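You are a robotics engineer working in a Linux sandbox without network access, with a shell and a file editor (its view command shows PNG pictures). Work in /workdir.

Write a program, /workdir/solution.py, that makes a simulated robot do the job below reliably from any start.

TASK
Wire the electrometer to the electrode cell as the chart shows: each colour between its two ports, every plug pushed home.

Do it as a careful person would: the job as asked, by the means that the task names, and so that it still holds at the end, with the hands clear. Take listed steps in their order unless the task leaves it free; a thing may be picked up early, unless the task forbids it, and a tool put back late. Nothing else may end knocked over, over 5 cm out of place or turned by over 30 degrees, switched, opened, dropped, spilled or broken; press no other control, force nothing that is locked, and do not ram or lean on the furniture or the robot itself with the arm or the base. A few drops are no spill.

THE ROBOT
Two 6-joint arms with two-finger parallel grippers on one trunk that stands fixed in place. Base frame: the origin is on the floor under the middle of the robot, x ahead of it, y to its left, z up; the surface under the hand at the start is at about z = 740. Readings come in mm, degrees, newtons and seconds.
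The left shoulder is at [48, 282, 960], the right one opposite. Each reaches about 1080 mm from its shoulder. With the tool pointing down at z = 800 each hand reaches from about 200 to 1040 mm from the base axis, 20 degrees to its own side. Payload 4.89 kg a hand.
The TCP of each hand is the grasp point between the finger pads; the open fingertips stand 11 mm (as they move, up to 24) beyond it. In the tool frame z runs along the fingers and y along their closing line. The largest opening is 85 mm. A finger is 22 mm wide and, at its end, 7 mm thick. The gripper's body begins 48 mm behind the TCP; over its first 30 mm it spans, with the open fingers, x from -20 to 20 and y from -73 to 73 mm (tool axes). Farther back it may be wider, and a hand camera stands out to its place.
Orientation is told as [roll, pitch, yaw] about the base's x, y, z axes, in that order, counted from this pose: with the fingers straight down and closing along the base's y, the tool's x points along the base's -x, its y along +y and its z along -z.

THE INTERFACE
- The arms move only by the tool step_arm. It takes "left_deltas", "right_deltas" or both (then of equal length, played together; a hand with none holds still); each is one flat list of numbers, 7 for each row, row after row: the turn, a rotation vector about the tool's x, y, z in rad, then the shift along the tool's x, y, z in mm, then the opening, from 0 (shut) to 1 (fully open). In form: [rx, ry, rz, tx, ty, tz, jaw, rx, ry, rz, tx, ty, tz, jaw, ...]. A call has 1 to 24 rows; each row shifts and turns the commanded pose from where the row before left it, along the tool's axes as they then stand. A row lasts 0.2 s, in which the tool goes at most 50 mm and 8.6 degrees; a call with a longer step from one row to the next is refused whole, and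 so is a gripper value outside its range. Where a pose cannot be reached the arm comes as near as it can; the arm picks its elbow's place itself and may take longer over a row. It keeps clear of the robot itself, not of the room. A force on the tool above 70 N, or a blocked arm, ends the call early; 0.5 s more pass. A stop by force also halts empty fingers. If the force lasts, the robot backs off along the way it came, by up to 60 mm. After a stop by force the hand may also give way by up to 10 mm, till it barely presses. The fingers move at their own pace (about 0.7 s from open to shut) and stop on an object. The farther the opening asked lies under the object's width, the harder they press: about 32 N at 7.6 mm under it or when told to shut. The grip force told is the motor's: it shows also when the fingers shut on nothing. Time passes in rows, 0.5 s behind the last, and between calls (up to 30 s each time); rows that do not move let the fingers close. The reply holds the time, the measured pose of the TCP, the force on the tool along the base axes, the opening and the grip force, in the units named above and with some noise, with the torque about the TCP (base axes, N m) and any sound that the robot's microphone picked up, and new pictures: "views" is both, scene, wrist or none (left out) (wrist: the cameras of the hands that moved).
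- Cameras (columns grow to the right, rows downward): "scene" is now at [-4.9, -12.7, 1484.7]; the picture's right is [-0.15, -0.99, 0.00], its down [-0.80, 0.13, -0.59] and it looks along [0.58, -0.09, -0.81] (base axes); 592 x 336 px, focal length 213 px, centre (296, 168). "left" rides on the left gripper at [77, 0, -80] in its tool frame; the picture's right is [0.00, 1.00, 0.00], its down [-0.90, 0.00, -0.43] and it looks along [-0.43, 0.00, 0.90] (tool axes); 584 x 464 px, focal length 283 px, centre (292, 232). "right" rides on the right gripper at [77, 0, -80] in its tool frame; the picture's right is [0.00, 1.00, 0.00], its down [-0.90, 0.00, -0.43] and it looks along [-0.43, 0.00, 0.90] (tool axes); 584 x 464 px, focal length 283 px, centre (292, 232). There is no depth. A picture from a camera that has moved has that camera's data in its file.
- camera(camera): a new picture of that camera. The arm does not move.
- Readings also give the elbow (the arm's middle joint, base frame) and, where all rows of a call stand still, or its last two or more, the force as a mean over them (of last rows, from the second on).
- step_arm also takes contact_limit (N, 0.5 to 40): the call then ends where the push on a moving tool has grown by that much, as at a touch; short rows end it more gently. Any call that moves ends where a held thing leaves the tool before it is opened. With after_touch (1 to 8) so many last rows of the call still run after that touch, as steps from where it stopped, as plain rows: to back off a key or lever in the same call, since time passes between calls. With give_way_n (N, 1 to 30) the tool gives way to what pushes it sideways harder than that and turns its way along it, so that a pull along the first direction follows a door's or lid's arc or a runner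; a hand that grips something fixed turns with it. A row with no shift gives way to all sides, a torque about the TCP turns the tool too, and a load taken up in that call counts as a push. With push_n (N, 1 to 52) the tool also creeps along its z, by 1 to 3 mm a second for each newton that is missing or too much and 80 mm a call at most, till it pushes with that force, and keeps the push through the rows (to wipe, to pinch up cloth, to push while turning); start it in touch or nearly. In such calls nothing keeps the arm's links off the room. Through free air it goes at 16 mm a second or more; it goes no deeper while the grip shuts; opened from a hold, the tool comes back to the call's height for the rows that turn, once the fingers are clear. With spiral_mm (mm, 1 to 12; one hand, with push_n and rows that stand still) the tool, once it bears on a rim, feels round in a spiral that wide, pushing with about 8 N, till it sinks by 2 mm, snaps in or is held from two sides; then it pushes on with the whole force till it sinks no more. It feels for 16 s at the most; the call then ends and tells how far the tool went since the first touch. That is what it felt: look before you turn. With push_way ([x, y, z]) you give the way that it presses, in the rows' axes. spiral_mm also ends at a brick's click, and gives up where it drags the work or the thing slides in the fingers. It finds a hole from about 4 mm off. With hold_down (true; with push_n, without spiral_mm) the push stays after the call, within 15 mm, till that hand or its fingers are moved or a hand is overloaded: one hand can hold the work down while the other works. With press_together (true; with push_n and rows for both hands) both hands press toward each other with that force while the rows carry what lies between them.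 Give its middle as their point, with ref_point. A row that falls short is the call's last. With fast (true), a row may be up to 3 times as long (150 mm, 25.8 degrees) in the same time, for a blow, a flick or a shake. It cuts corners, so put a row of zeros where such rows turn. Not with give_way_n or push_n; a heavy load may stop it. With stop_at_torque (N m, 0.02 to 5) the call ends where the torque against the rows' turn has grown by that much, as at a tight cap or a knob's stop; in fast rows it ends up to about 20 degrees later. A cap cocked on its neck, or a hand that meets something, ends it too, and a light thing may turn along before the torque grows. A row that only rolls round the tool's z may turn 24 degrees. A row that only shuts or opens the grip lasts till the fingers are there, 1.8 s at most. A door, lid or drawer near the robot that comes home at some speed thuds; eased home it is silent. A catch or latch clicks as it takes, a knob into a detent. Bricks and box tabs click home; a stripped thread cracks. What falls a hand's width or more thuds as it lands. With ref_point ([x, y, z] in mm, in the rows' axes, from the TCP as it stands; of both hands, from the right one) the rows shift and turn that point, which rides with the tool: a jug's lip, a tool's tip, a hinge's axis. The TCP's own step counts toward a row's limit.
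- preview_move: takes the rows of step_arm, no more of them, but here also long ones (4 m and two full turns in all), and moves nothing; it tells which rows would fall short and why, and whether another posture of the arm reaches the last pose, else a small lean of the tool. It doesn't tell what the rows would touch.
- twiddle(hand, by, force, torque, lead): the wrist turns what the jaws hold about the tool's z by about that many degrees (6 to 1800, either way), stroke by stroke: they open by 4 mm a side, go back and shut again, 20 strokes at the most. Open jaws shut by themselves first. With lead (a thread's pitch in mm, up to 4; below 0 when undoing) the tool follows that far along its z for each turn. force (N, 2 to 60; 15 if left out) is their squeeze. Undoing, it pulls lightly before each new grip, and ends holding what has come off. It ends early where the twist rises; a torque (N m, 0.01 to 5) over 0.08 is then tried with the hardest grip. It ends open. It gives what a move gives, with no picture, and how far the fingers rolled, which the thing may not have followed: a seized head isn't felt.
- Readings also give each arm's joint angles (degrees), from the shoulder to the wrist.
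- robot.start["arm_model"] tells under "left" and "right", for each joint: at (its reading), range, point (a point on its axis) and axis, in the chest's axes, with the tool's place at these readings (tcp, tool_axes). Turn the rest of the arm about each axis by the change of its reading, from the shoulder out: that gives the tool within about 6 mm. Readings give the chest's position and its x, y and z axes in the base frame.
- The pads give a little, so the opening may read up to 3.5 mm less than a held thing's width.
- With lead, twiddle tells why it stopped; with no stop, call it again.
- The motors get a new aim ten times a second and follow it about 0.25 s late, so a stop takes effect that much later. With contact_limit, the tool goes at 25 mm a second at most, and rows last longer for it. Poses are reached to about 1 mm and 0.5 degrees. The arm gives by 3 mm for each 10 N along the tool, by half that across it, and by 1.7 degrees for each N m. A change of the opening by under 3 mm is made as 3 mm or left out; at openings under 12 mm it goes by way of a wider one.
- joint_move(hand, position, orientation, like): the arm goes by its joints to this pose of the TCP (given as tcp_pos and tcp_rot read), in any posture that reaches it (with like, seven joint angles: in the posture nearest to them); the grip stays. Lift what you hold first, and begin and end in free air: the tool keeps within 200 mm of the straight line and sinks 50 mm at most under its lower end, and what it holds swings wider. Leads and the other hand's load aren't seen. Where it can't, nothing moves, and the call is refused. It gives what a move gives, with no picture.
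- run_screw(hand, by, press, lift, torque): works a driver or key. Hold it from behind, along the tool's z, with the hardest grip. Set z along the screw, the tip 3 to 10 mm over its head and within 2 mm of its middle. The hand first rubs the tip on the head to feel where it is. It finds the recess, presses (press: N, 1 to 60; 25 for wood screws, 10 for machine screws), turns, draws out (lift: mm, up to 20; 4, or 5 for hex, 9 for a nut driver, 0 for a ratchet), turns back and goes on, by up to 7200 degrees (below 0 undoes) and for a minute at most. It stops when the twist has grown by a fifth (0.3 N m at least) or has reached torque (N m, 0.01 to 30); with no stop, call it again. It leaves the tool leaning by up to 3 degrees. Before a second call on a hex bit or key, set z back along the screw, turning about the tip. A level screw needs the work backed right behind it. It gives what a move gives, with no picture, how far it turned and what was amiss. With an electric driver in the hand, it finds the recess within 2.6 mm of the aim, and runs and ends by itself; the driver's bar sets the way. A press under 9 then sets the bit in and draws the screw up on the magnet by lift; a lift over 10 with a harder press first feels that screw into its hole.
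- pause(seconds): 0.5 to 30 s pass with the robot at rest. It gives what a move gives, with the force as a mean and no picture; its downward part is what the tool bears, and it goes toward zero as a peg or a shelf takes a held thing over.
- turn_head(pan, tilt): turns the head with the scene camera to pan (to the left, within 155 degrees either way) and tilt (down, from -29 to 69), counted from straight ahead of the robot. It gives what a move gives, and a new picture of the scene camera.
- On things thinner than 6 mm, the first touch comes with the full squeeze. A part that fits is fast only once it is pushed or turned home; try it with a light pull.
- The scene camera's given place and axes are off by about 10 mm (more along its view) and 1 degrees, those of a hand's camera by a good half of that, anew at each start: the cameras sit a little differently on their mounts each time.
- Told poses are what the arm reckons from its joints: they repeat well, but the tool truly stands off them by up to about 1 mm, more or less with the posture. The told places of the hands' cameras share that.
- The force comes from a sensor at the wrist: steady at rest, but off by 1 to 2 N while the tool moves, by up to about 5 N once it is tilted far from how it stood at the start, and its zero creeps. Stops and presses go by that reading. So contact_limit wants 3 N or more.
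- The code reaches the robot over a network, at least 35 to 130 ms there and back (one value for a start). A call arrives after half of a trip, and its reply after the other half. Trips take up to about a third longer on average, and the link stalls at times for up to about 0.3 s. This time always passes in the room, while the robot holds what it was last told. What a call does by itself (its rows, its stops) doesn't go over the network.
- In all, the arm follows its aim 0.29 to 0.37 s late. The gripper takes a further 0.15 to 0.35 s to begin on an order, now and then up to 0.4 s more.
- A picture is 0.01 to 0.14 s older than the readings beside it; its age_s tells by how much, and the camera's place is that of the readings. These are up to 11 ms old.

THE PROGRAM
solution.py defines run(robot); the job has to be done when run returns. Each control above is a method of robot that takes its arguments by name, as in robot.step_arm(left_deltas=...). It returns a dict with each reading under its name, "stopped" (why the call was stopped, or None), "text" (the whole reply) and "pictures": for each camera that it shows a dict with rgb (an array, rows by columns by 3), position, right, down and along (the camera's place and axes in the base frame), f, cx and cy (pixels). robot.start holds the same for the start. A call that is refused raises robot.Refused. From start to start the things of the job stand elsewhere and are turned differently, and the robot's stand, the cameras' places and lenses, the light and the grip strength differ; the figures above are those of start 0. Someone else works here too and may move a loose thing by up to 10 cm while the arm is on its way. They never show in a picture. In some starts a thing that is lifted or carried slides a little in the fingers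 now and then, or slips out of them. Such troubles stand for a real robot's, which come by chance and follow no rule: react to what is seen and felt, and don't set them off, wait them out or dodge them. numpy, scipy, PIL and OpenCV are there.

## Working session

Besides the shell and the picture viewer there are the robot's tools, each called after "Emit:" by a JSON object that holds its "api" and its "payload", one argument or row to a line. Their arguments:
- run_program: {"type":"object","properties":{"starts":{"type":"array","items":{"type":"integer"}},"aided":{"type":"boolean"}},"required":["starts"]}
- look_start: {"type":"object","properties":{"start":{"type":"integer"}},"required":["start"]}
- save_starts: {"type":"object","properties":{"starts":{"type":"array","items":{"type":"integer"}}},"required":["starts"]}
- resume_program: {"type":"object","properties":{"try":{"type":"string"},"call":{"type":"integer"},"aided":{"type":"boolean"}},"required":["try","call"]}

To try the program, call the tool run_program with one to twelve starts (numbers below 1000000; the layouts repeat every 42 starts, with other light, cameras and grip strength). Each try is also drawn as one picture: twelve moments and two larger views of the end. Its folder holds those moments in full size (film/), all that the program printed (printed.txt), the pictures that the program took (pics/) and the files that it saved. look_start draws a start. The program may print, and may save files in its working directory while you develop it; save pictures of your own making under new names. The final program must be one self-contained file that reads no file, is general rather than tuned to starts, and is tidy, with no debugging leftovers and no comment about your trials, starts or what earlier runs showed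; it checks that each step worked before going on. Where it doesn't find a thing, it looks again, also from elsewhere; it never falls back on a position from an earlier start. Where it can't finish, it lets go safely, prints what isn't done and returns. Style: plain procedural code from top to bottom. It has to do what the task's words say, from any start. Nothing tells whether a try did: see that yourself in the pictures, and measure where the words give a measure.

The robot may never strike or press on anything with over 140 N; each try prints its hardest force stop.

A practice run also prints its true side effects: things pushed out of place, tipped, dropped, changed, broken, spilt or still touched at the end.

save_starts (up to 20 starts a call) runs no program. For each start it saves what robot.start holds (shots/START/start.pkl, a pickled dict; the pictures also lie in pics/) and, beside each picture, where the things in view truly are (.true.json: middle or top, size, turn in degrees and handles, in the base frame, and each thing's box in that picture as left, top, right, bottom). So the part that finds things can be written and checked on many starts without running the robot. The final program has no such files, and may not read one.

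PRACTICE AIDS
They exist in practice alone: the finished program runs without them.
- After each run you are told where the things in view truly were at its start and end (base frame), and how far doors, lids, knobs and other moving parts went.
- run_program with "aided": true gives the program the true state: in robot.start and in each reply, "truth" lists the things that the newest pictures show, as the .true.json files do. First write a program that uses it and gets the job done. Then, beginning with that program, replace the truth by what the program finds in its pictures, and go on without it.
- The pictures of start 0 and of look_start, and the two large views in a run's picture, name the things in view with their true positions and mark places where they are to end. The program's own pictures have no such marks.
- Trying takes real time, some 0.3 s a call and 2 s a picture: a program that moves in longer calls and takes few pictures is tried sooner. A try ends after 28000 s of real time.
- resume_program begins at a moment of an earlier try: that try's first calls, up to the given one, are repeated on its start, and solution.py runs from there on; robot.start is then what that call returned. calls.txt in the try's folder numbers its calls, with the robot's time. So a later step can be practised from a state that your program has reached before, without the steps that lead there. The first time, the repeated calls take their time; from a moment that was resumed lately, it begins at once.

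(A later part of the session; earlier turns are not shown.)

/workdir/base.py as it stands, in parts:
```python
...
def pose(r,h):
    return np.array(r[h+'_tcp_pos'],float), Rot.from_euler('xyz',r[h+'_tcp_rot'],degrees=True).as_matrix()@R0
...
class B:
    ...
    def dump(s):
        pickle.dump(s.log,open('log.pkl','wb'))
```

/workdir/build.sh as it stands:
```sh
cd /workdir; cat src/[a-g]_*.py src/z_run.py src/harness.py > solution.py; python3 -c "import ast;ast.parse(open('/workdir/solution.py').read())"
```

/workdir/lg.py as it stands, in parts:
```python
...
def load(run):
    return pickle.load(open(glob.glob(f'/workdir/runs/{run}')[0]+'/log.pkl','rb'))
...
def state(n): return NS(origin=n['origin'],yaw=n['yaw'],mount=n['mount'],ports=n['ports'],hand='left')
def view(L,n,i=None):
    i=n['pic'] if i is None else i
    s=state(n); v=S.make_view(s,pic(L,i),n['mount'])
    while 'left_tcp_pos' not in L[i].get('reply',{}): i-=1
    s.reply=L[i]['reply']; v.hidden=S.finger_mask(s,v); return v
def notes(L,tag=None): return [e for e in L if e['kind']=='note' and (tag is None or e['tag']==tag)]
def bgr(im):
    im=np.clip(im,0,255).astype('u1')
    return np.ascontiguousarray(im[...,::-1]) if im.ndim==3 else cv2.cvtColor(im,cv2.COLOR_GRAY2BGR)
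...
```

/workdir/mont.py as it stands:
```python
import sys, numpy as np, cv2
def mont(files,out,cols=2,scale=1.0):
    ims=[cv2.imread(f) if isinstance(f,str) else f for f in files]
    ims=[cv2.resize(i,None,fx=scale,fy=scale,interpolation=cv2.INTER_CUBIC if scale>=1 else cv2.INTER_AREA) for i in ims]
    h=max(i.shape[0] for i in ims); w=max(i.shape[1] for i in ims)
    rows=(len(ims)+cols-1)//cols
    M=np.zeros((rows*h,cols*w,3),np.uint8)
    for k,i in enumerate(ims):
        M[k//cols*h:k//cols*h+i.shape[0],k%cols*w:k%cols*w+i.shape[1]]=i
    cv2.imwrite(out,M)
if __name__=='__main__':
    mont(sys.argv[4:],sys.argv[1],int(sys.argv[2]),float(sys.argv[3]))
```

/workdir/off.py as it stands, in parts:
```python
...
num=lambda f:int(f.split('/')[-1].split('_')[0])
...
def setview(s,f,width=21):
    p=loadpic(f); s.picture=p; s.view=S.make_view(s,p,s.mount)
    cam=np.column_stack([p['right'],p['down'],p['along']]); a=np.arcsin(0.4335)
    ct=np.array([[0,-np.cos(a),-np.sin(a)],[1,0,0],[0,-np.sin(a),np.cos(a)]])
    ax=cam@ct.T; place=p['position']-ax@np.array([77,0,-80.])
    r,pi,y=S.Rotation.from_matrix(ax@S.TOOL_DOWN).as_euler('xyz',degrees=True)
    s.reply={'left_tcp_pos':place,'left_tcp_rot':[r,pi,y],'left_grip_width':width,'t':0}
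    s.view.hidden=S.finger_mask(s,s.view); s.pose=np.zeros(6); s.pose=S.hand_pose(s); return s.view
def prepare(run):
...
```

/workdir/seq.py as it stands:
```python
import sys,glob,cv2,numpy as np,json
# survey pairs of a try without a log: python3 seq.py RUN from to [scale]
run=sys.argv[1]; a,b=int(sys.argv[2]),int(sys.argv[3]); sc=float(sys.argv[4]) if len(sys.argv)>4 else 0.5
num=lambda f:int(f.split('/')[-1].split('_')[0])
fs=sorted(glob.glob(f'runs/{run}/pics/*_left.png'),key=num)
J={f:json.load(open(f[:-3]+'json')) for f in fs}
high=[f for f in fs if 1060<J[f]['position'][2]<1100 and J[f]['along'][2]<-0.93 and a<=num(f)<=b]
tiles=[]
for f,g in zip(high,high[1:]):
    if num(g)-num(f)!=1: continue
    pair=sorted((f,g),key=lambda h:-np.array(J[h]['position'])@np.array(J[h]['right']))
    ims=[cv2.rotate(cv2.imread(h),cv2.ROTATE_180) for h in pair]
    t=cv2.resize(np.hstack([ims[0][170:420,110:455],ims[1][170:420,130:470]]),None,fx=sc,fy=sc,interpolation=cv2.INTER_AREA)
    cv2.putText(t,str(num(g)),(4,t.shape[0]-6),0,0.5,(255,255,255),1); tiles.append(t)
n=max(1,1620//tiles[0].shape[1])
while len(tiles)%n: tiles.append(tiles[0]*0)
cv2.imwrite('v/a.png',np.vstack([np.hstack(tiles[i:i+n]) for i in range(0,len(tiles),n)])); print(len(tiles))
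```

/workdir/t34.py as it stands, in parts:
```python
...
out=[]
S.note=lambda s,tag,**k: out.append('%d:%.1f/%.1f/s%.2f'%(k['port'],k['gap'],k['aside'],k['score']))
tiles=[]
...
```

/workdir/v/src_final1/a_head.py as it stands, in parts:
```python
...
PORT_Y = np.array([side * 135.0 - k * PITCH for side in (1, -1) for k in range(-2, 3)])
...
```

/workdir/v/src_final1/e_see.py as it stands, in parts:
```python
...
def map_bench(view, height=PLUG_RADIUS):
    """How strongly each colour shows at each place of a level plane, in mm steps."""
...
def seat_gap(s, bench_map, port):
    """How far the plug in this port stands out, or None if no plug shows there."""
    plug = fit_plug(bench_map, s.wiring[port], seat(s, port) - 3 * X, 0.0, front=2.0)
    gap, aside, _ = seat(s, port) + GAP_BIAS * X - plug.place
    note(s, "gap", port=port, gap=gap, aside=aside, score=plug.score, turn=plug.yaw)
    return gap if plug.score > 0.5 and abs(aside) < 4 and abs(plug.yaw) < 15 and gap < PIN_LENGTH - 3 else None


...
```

View /workdir/v/a.png

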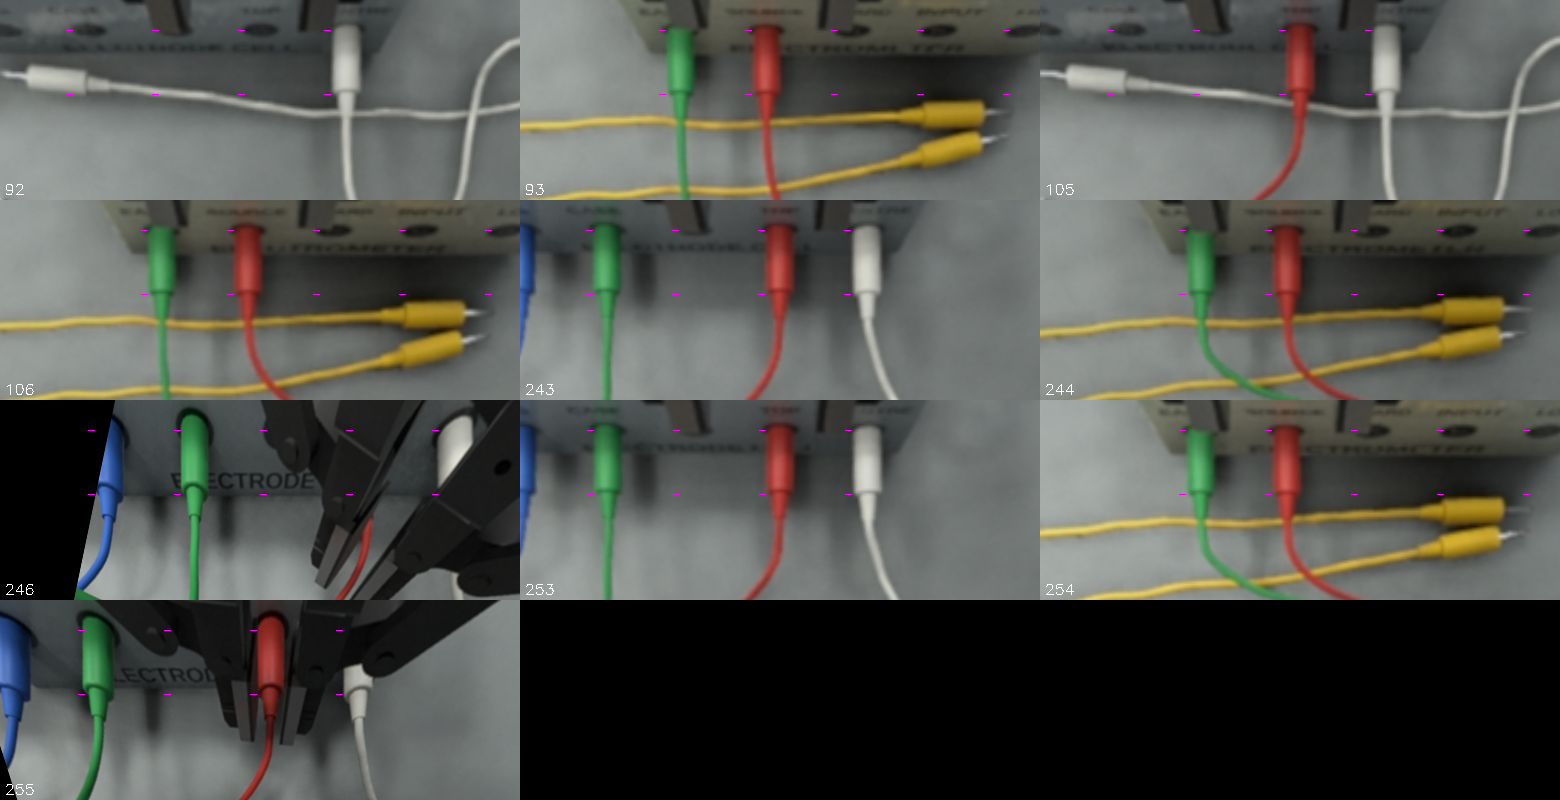

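```bash
cd /workdir && cat > t35.py <<'E'
from off import *
run=sys.argv[1]; s,rest=prepare(run); a,b=int(sys.argv[2]),int(sys.argv[3])
out=[]
S.note=lambda s,tag,**k: out.append('%d:%.1f/%.1f/s%.2f'%(k['port'],k['gap'],k['aside'],k['score']))
tiles=[]
for f in rest:
    if a<=num(f)<=b:
        v=setview(s,f); m=S.map_bench(v,S.PORT_Z); out.clear()
        for p in range(10):
            if abs(S.PORT_Y[p]-v.eye[1])<150: S.seat_gap(s,m,p)
        print(num(f),s.pose.round(0),' '.join(o for o in out if float(o.split('s')[-1])>0.2))
        im=cv2.resize(cv2.rotate(bgr(v.rgb),cv2.ROTATE_180),None,fx=0.46,fy=0.46,interpolation=cv2.INTER_AREA)
        cv2.putText(im,str(num(f)),(4,200),0,0.5,(255,0,255),1); tiles.append(im)
while len(tiles)%6: tiles.append(tiles[0]*0)
cv2.imwrite('v/a.png',np.vstack([np.hstack(tiles[i:i+6]) for i in range(0,len(tiles),6)]))
E
python3 t35.py 025_start32 105 138; sed -n '85,125p' runs/025_start32/calls.txt | tr '\n' ';'
```

```text
105 [ -58. -174.  249.   -0.  -10.   -0.] 8:0.4/0.3/s0.93 9:-0.9/-0.3/s0.98
106 [-57. 176. 250.  -0. -10.  -0.] 0:-0.7/0.1/s0.96 1:0.6/0.1/s0.95
108 [ -34. -262.   64.   83.   -0.    0.] 
115 [-146. -364.   63.   83.   -0.   -0.] 
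116 [-146. -364.   63.   83.   -0.   -0.] 
117 [-146. -364.   63.   83.   -0.   -0.] 
118 [-146. -364.   63.   83.   -0.   -0.] 
119 [-146. -364.   63.   83.   -0.   -0.] 
120 [-146. -364.   63.   83.   -0.   -0.] 
121 [-146. -364.   63.   83.   -0.   -0.] 
122 [-146. -364.   63.   83.   -0.   -0.] 
123 [-146. -364.   63.   83.   -0.   -0.] 
124 [-146. -364.   63.   83.   -0.   -0.] 
125 [-146. -364.   63.   83.   -0.   -0.] 
126 [-146. -364.   63.   83.   -0.   -0.] 
127 [-146. -364.   63.   83.   -0.   -0.] 
129 [-146. -364.   63.   83.   -0.   -0.] 
137 [ -59. -174.  249.    0.  -10.   -0.] 8:-0.3/0.4/s0.94 9:-0.7/0.4/s1.00
138 [-59. 176. 249.   0. -10.  -0.] 0:-0.6/0.5/s0.96 1:0.6/0.5/s0.94
85 412.0 s step_arm;86 412.9 s step_arm;87 413.8 s step_arm;88 414.7 s step_arm;89 416.0 s step_arm;90 416.9 s step_arm;91 418.0 s step_arm;92 418.9 s step_arm;93 420.0 s step_arm;94 420.9 s step_arm;95 422.0 s step_arm;96 422.9 s step_arm;97 426.7 s step_arm;98 427.6 s step_arm;99 427.6 s camera;100 433.2 s step_arm;101 435.1 s step_arm;102 437.0 s step_arm;103 438.3 s step_arm;104 439.3 s step_arm;105 440.6 s step_arm;106 452.2 s step_arm;107 467.1 s step_arm;108 477.3 s step_arm;109 483.2 s step_arm;110 484.9 s step_arm;111 501.4 s step_arm;112 514.0 s step_arm;113 515.3 s step_arm;114 526.0 s step_arm;115 540.9 s step_arm;116 549.8 s step_arm;117 558.6 s step_arm;118 573.5 s step_arm;119 584.4 s step_arm;120 593.3 s step_arm;121 608.2 s step_arm;122 615.3 s step_arm;123 623.7 s step_arm;124 638.6 s step_arm;125 647.4 s step_arm;
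```

View /workdir/v/a.png

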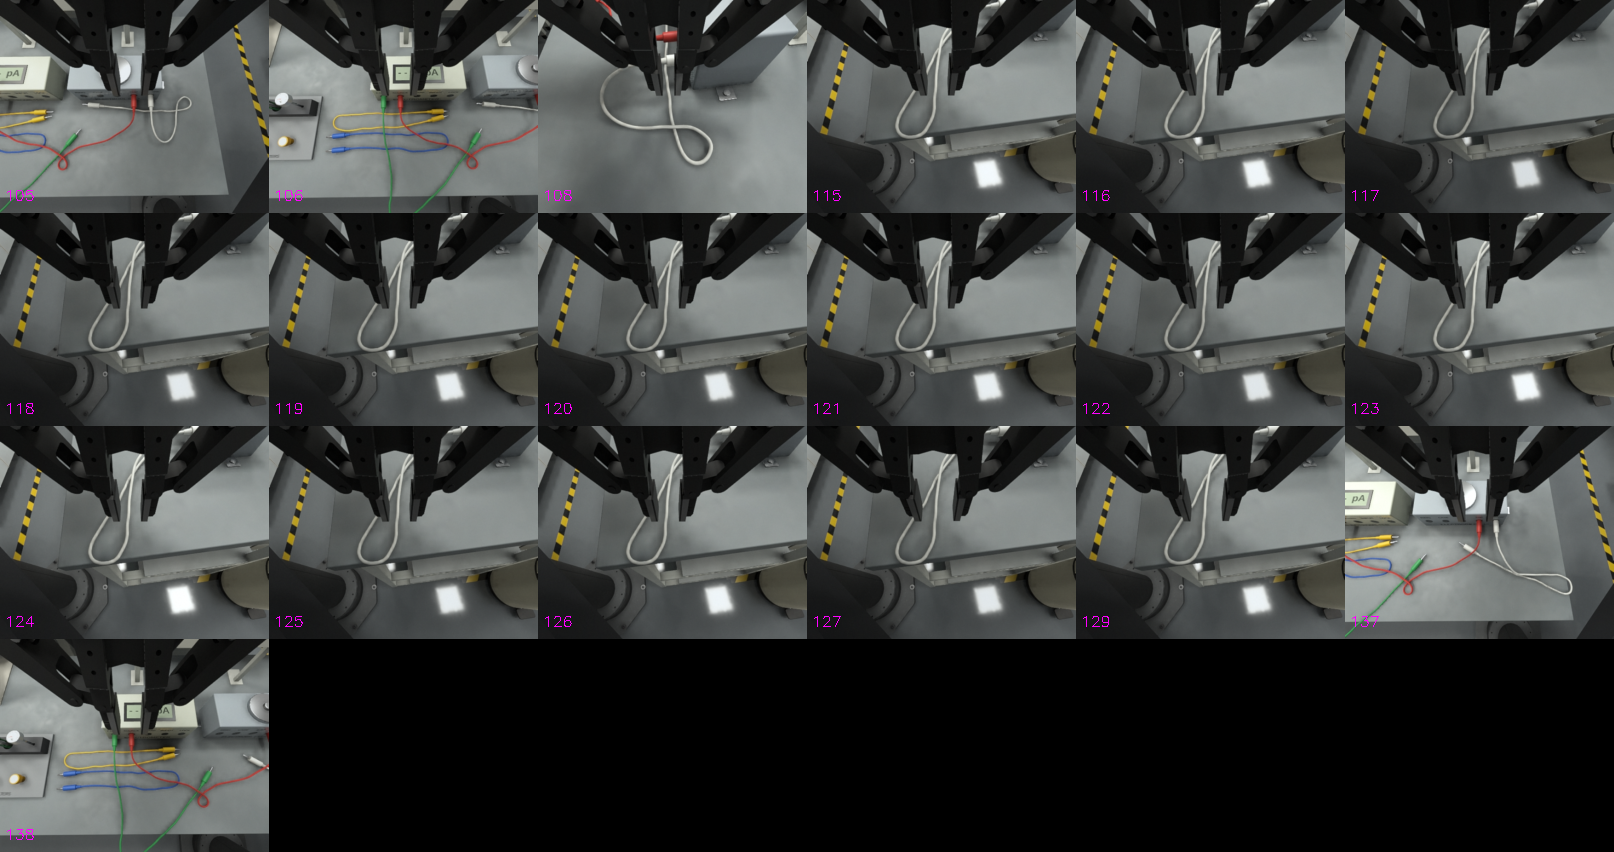

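```bash
cd /workdir && sed -n '76,86p' runs/025_start32/calls.txt | tr '\n' ';'; cat > solution.py <<'E'
import numpy as np, cv2
from scipy.spatial.transform import Rotation
def shift(robot, reply, hand, goal, n):
    roll,pitch,yaw=reply[hand+'_tcp_rot']
    axes=Rotation.from_euler('xyz',[roll,pitch,yaw],degrees=True).as_matrix()@np.diag([-1.,1,-1])
    d=axes.T@(np.array(goal)-reply[hand+'_tcp_pos'])/n
    return {hand+'_deltas':[0,0,0,*map(float,d),reply[hand+'_grip_width']/86]*n}
def run(robot):
    r=robot.start
    for k in ('left_tcp_pos','left_tcp_rot','left_joint angles','left_elbow','right_tcp_pos','right_joint angles','right_elbow'): print(k,r.get(k))
    up=np.array(r['left_tcp_pos'])+(0,0,160)
    print('A',robot.preview_move(**shift(robot,r,'left',up,4))['text'][:700])
    ims=[]
    for pan,tilt in ((-60,35),(-110,35),(60,35),(110,35)):
        r=robot.turn_head(pan=pan,tilt=tilt); ims.append(np.asarray(r['pictures']['scene']['rgb'])[...,::-1])
    cv2.imwrite('around.png',np.vstack([np.hstack(ims[:2]),np.hstack(ims[2:])]))
    print('B',robot.preview_move(**shift(robot,r,'right',(130,-620,1100),10))['text'][:400])
    r=robot.step_arm(**shift(robot,r,'right',(130,-620,1100),10))
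    print(r['stopped'],r['right_tcp_pos'],r['right_joint angles'],r['right_elbow'])
    print('C',robot.preview_move(**shift(robot,r,'left',up,4))['text'][:700])
    for goal in ((376,-389,1000),(206,-219,900),(390,-233,1330)):
        print('D',goal,robot.preview_move(**shift(robot,r,'left',goal,12))['text'][:300])
E
```

```text
76 363.3 s step_arm;77 372.0 s step_arm;78 386.9 s step_arm;79 394.3 s step_arm;80 396.9 s step_arm;81 399.4 s step_arm;82 407.8 s step_arm;83 408.8 s step_arm;84 410.5 s step_arm;85 412.0 s step_arm;86 412.9 s step_arm;
```

Emit:
{"api": "resume_program", "payload": {
  "try": "025_start32",
  "call": 84,
  "aided": true
}}

```text
start 32: the program ran to its end; ended at 420 s after 11 calls; force stops 0; side effects: none; picture: runs/026_start32/film.png
truly, at the start (base frame, mm): red test lead middle [711.0, 184.0, 743.0]; red plug middle [604.0, 64.0, 746.0], turned -59.0 degrees; red plug middle [580.0, 90.0, 746.0], turned 147.0 degrees; white test lead middle [488.0, -241.0, 744.0]; white plug middle [581.0, -108.0, 746.0], turned -37.0 degrees; white plug middle [609.0, -142.0, 747.0], turned -71.0 degrees; blue test lead middle [693.0, 88.0, 743.0]; blue plug middle [791.0, 214.0, 746.0], turned 135.0 degrees; blue plug middle [818.0, 192.0, 746.0], turned -36.0 degrees; green test lead middle [411.0, -236.0, 743.0]; green plug middle [449.0, -76.0, 746.0], turned 98.0 degrees; green plug middle [483.0, -96.0, 746.0], turned -27.0 degrees; yellow test lead middle [770.0, 87.0, 743.0]; yellow plug middle [673.0, -42.0, 746.0], turned 159.0 degrees; yellow plug middle [647.0, -17.0, 746.0], turned 146.0 degrees
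truly, at the end (base frame, mm): red test lead middle [564.0, -37.0, 758.0]; red plug middle [510.0, -235.0, 778.0], turned -126.0 degrees; red plug middle [762.0, 16.0, 778.0], turned -119.0 degrees; white test lead middle [340.0, -233.0, 750.0]; white plug middle [479.0, -266.0, 778.0], turned -135.0 degrees; white plug middle [493.0, -195.0, 747.0], turned 99.0 degrees; blue test lead middle [693.0, 88.0, 743.0]; blue plug middle [791.0, 214.0, 746.0], turned 135.0 degrees; blue plug middle [818.0, 192.0, 746.0], turned -36.0 degrees; green test lead middle [612.0, 126.0, 747.0]; green plug middle [792.0, 47.0, 778.0], turned 44.0 degrees; green plug middle [557.0, -57.0, 747.0], turned 7.0 degrees; yellow test lead middle [770.0, 87.0, 743.0]; yellow plug middle [673.0, -42.0, 746.0], turned 159.0 degrees; yellow plug middle [661.0, -28.0, 747.0], turned 169.0 degrees
left_tcp_pos [284.0, -273.8, 804.1]
left_tcp_rot [-0.1, 0.1, 37.7]
left_joint angles [61.5, 43.6, 0.0, 80.9, 124.6, 89.9, 99.2]
left_elbow [193.9, 158.9, 1268.0]
right_tcp_pos [399.9, -462.3, 1099.8]
right_joint angles [-30.1, -24.6, 0.0, 115.3, 90.8, 90.0, -30.1]
right_elbow [-89.9, -325.0, 1345.9]
A left hand would fall short: row 1, 2, 3, 4 (row 1: the arm would meet the other arm; short by 40.0 mm and 0.0 degrees; another posture of the arm reaches the last pose)
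B right hand would fall short: row 1, 2, 3, 4, 5, 6, 7, 8, 9, 10 (row 1: the arm would meet the other arm; short by 31.0 mm and 0.0 degrees; no clear posture reaches the last pose from here; it does with the tool turned by [0.0, 15.0, 0.0] degrees about the base axes)
None [399.9, -462.3, 1099.8] [-30.1, -24.6, 0.0, 115.3, 90.8, 90.0, -30.1] [-89.9, -325.0, 1345.9]
C left hand would fall short: row 1, 2, 3, 4 (row 1: the arm would meet the other arm; short by 40.0 mm and 0.0 degrees; another posture of the arm reaches the last pose)
D (376, -389, 1000) left hand would fall short: row 10, 11, 12 (row 10: the arm would meet the other arm; short by 10.0 mm and 0.0 degrees; no clear posture reaches the last pose from here; it does with the tool turned by [-12.0, -9.0, 0.0] degrees about the base axes)
D (206, -219, 900) left hand would fall short: row 1, 2, 3, 4, 5, 6, 7, 8, 9, 10, 11, 12 (row 1: the arm would meet the other arm; short by 11.0 mm and 0.0 degrees; no clear posture reaches the last pose from here; it does with the tool turned by [-18.0, 24.0, 0.0] degrees about the base axes)
D (390, -233, 1330) left hand would fall short: row 1, 2, 3, 4, 5, 6, 7, 8, 9, 10, 11, 12 (row 1: the arm would meet the other arm; short by 45.0 mm and 0.0 degrees; no clear posture reaches the last pose from here; it does with the tool turned by [-24.0, -18.0, 0.0] degrees about the base axes)
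```

View /workdir/runs/026_start32/around.png

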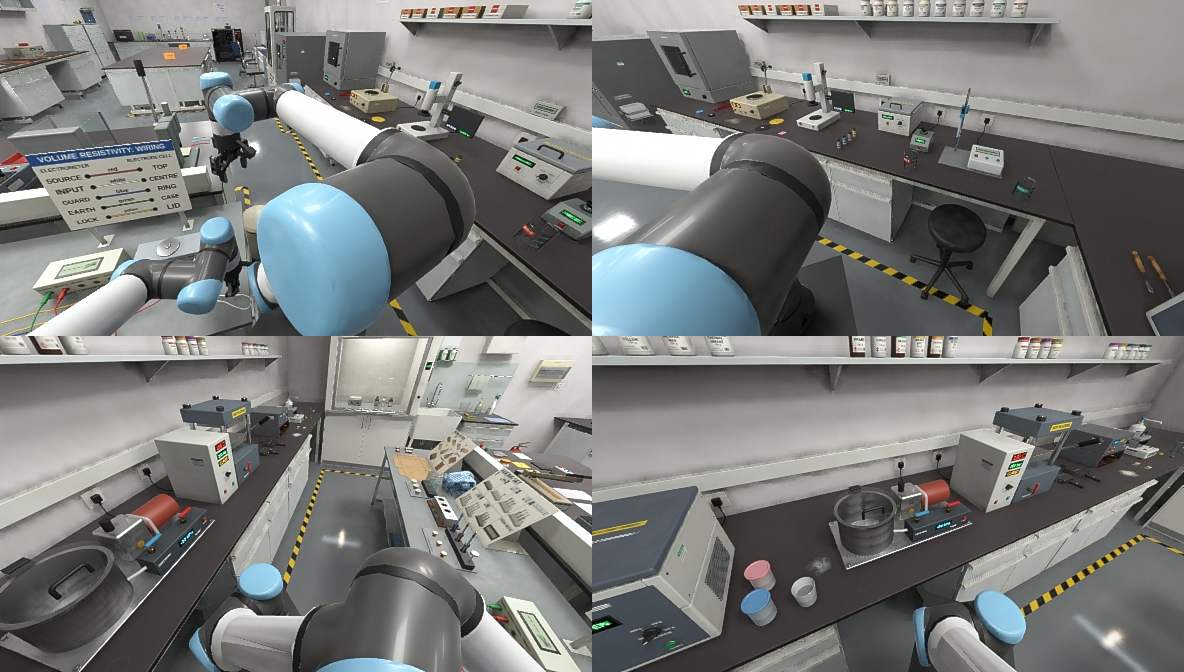

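```bash
cd /workdir && cp v/final_1.py solution.py; python3 - <<'E'
from lg import *
L=load('024_start97'); m=L[0]['reply']['arm_model']
for h in m:
    print(h,m[h]['at'],m[h]['range']); 
    for p,a in zip(m[h]['point'],m[h]['axis']): print('   ',p,a)
    print(m[h]['tcp'])
import glob
for r in sorted(glob.glob('runs/024*')):
    L=load(r.split('/')[1]); print(L[0]['reply']['right_tcp_pos'],L[0]['reply']['right_joint angles'][:4],'->',L[1]['reply']['right_tcp_pos'],L[0]['reply']['arm_model']['right']['point'][0])
E
```

```text
left [-11.77, 16.59, 0.0, 83.32, 99.93, 89.97, -11.76] [[-170.0, 170.0], [-95.0, 112.0], [0.0, 0.0], [2.0, 164.0], [-66.0, 273.0], [-170.0, 170.0], [-175.0, 175.0]]
    [60.0, 420.0, 0.0] [0.0, 0.0, -1.0]
    [88.1, 284.9, 0.0] [-0.2039, 0.979, 0.0]
    [88.1, 284.9, 0.0] [0.0, 0.0, 0.0]
    [180.3, 437.9, 407.3] [-0.2039, 0.979, 0.0]
    [558.3, 516.6, 339.8] [0.2039, -0.979, 0.0]
    [584.2, 392.3, 339.8] [0.979, 0.2039, 0.0003]
    [682.1, 412.7, 239.8] [-0.0004, 0.0004, 1.0]
[682.2, 412.6, 97.8]
right [8.41, 6.97, 0.0, 101.99, 108.95, 90.01, 8.38] [[-170.0, 170.0], [-95.0, 112.0], [0.0, 0.0], [2.0, 164.0], [-66.0, 273.0], [-170.0, 170.0], [-175.0, 175.0]]
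    [60.0, -420.0, 0.0] [0.0, 0.0, 1.0]
    [39.8, -283.5, 0.0] [-0.1463, 0.9892, 0.0]
    [39.8, -283.5, 0.0] [0.0, 0.0, 0.0]
    [110.0, -405.5, 421.9] [-0.1463, 0.9892, 0.0]
    [476.7, -351.3, 294.5] [0.1463, -0.9892, 0.0]
    [458.2, -225.7, 294.5] [-0.9892, -0.1463, 0.0002]
    [557.1, -211.1, 194.5] [-0.0001, -0.0002, -1.0]
[557.0, -211.1, 52.4]
[616.2, -141.7, 1065.3] [14.1, 16.4, 0.0, 82.5] -> [399.6, -461.7, 1100.2] [60.0, -420.0, 0.0]
[578.4, -132.8, 1014.9] [15.9, 13.9, 0.0, 93.2] -> [400.1, -461.5, 1099.8] [60.0, -420.0, 0.0]
[560.6, 15.0, 1014.7] [29.3, 23.3, 0.0, 80.5] -> [399.0, -462.4, 1099.7] [60.0, -420.0, 0.0]
[466.2, 86.7, 1069.7] [39.4, 20.1, 0.0, 76.8] -> [399.6, -461.0, 1100.0] [60.0, -420.0, 0.0]
[548.8, -115.4, 1116.8] [18.4, 9.3, 0.0, 83.7] -> [400.0, -461.9, 1099.9] [60.0, -420.0, 0.0]
[382.3, 67.6, 1087.1] [43.3, 10.8, 0.0, 86.3] -> [399.5, -461.2, 1100.0] [60.0, -420.0, 0.0]
[537.7, -157.2, 1085.6] [14.6, 5.5, 0.0, 92.6] -> [400.0, -462.0, 1100.0] [60.0, -420.0, 0.0]
[472.2, 45.7, 1080.4] [36.1, 16.1, 0.0, 80.7] -> [399.7, -461.5, 1099.5] [60.0, -420.0, 0.0]
[559.1, 40.2, 1033.7] [31.3, 25.0, 0.0, 75.2] -> [399.1, -460.9, 1099.5] [60.0, -420.0, 0.0]
[559.5, 12.9, 1052.7] [29.2, 22.1, 0.0, 76.5] -> [400.4, -462.0, 1099.5] [60.0, -420.0, 0.0]
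[515.8, -218.3, 1115.4] [8.2, -1.5, 0.0, 95.5] -> [400.4, -462.0, 1100.7] [60.0, -420.0, 0.0]
[557.1, -211.1, 1012.4] [8.4, 7.0, 0.0, 102.0] -> [399.7, -461.4, 1100.1] [60.0, -420.0, 0.0]
```

```bash
cd /workdir && sh build.sh; grep -v -E "s (step_arm|camera)$" runs/025_start30/calls.txt | head; cat runs/025_start30/printed.txt; for r in 30 31 33 34 35 36 37 38 39 40 41; do echo $r $(grep -c camera runs/025_start$r/calls.txt) $(awk '{d=$2-p; p=$2; if(d<1.0&&$4=="step_arm")n++} END{print n}' runs/025_start$r/calls.txt); done | tr '\n' ';'; python3 seq.py 025_start30 0 400 0.47
```

```text
All ten plugs are home.
30 0;31 0 11;33 0 10;34 0 6;35 0 16;36 0 14;37 0 5;38 0 16;39 0 17;40 0 2;41 0 4;20
```

View /workdir/v/a.png

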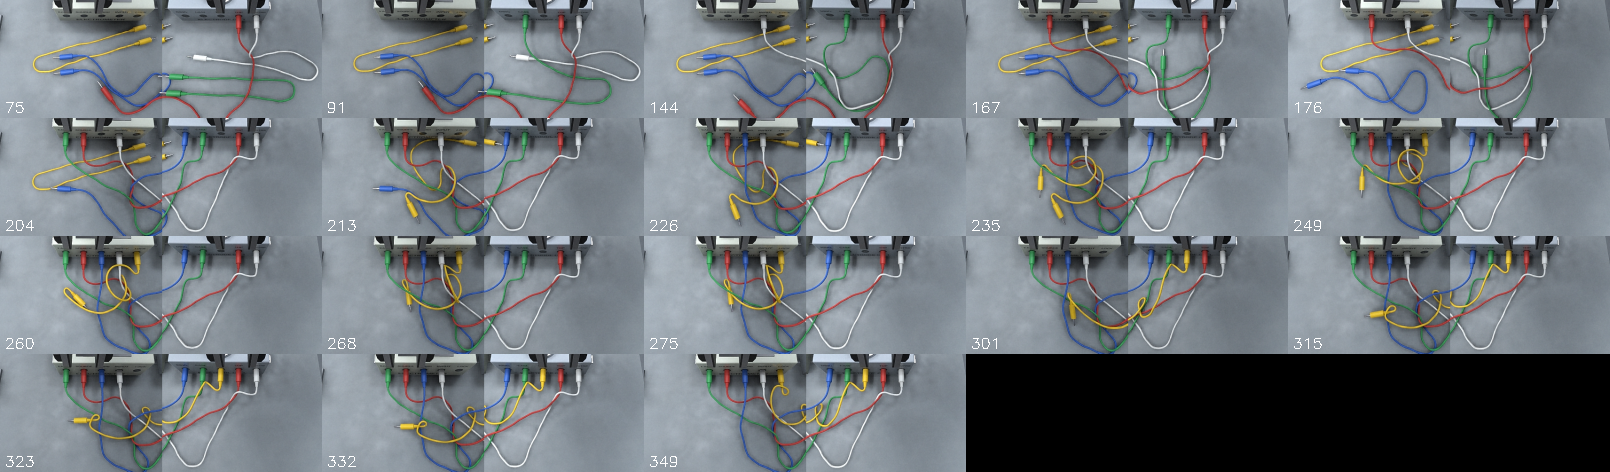

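```bash
cd /workdir && nproc && cat > t36.py <<'E'
from lg import *
from multiprocessing import Pool
import os
cv2.setNumThreads(1)
def one(run):
    try: L=load(run); st=notes(L,'step'); wiring=st[0]['wiring']
    except Exception: return []
    res=[]; sv=notes(L,'survey')
    for a,b in zip(sv[::2],sv[1::2]):
        nxt=[m for m in st if m['call']>=b['call']]
        if not nxt: continue
        s=state(b); s.wiring=wiring; maps=[S.map_bench(view(L,m),S.PORT_Z) for m in (a,b)]
        for p in range(10):
            rec={}; S.note=lambda s,tag,**k: rec.update(k)
            g=S.seat_gap(s,min(maps,key=lambda m:abs(m.eye[1]-S.PORT_Y[p])),p)
            res.append((run,b['call'],p,p in nxt[0]['gaps'],g is not None,rec['gap'],rec['aside'],rec['score'],rec['turn']))
    return res
runs=[r for r in sorted(os.listdir('runs')) if r[:3] in('022','024','019')]
with Pool(4) as P: R=sum(P.map(one,runs,1),[])
pickle.dump(R,open('v/seats.pkl','wb'))
E_=[r for r in R if not r[3]]; F_=[r for r in R if r[3]]
print(len(E_),'empty;',sum(r[4] for r in E_),'seen as filled;',len(F_),'filled;',sum(not r[4] for r in F_),'not seen')
for r in E_:
    if r[4]: print(r[:3],np.round(r[5:],2))
print('scores of filled',np.percentile([r[7] for r in F_],[0.5,2,10,50]).round(2))
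E
time python3 t36.py | head -40
```

```text
2
3233 empty; 1 seen as filled; 4967 filled; 1 not seen
('022_start65', 126, 4) [-10.89  -2.58   0.52  -5.08]
scores of filled [0.84 0.87 0.93 0.96]
real	8m14.540s
user	14m34.886s
sys	0m13.006s
```

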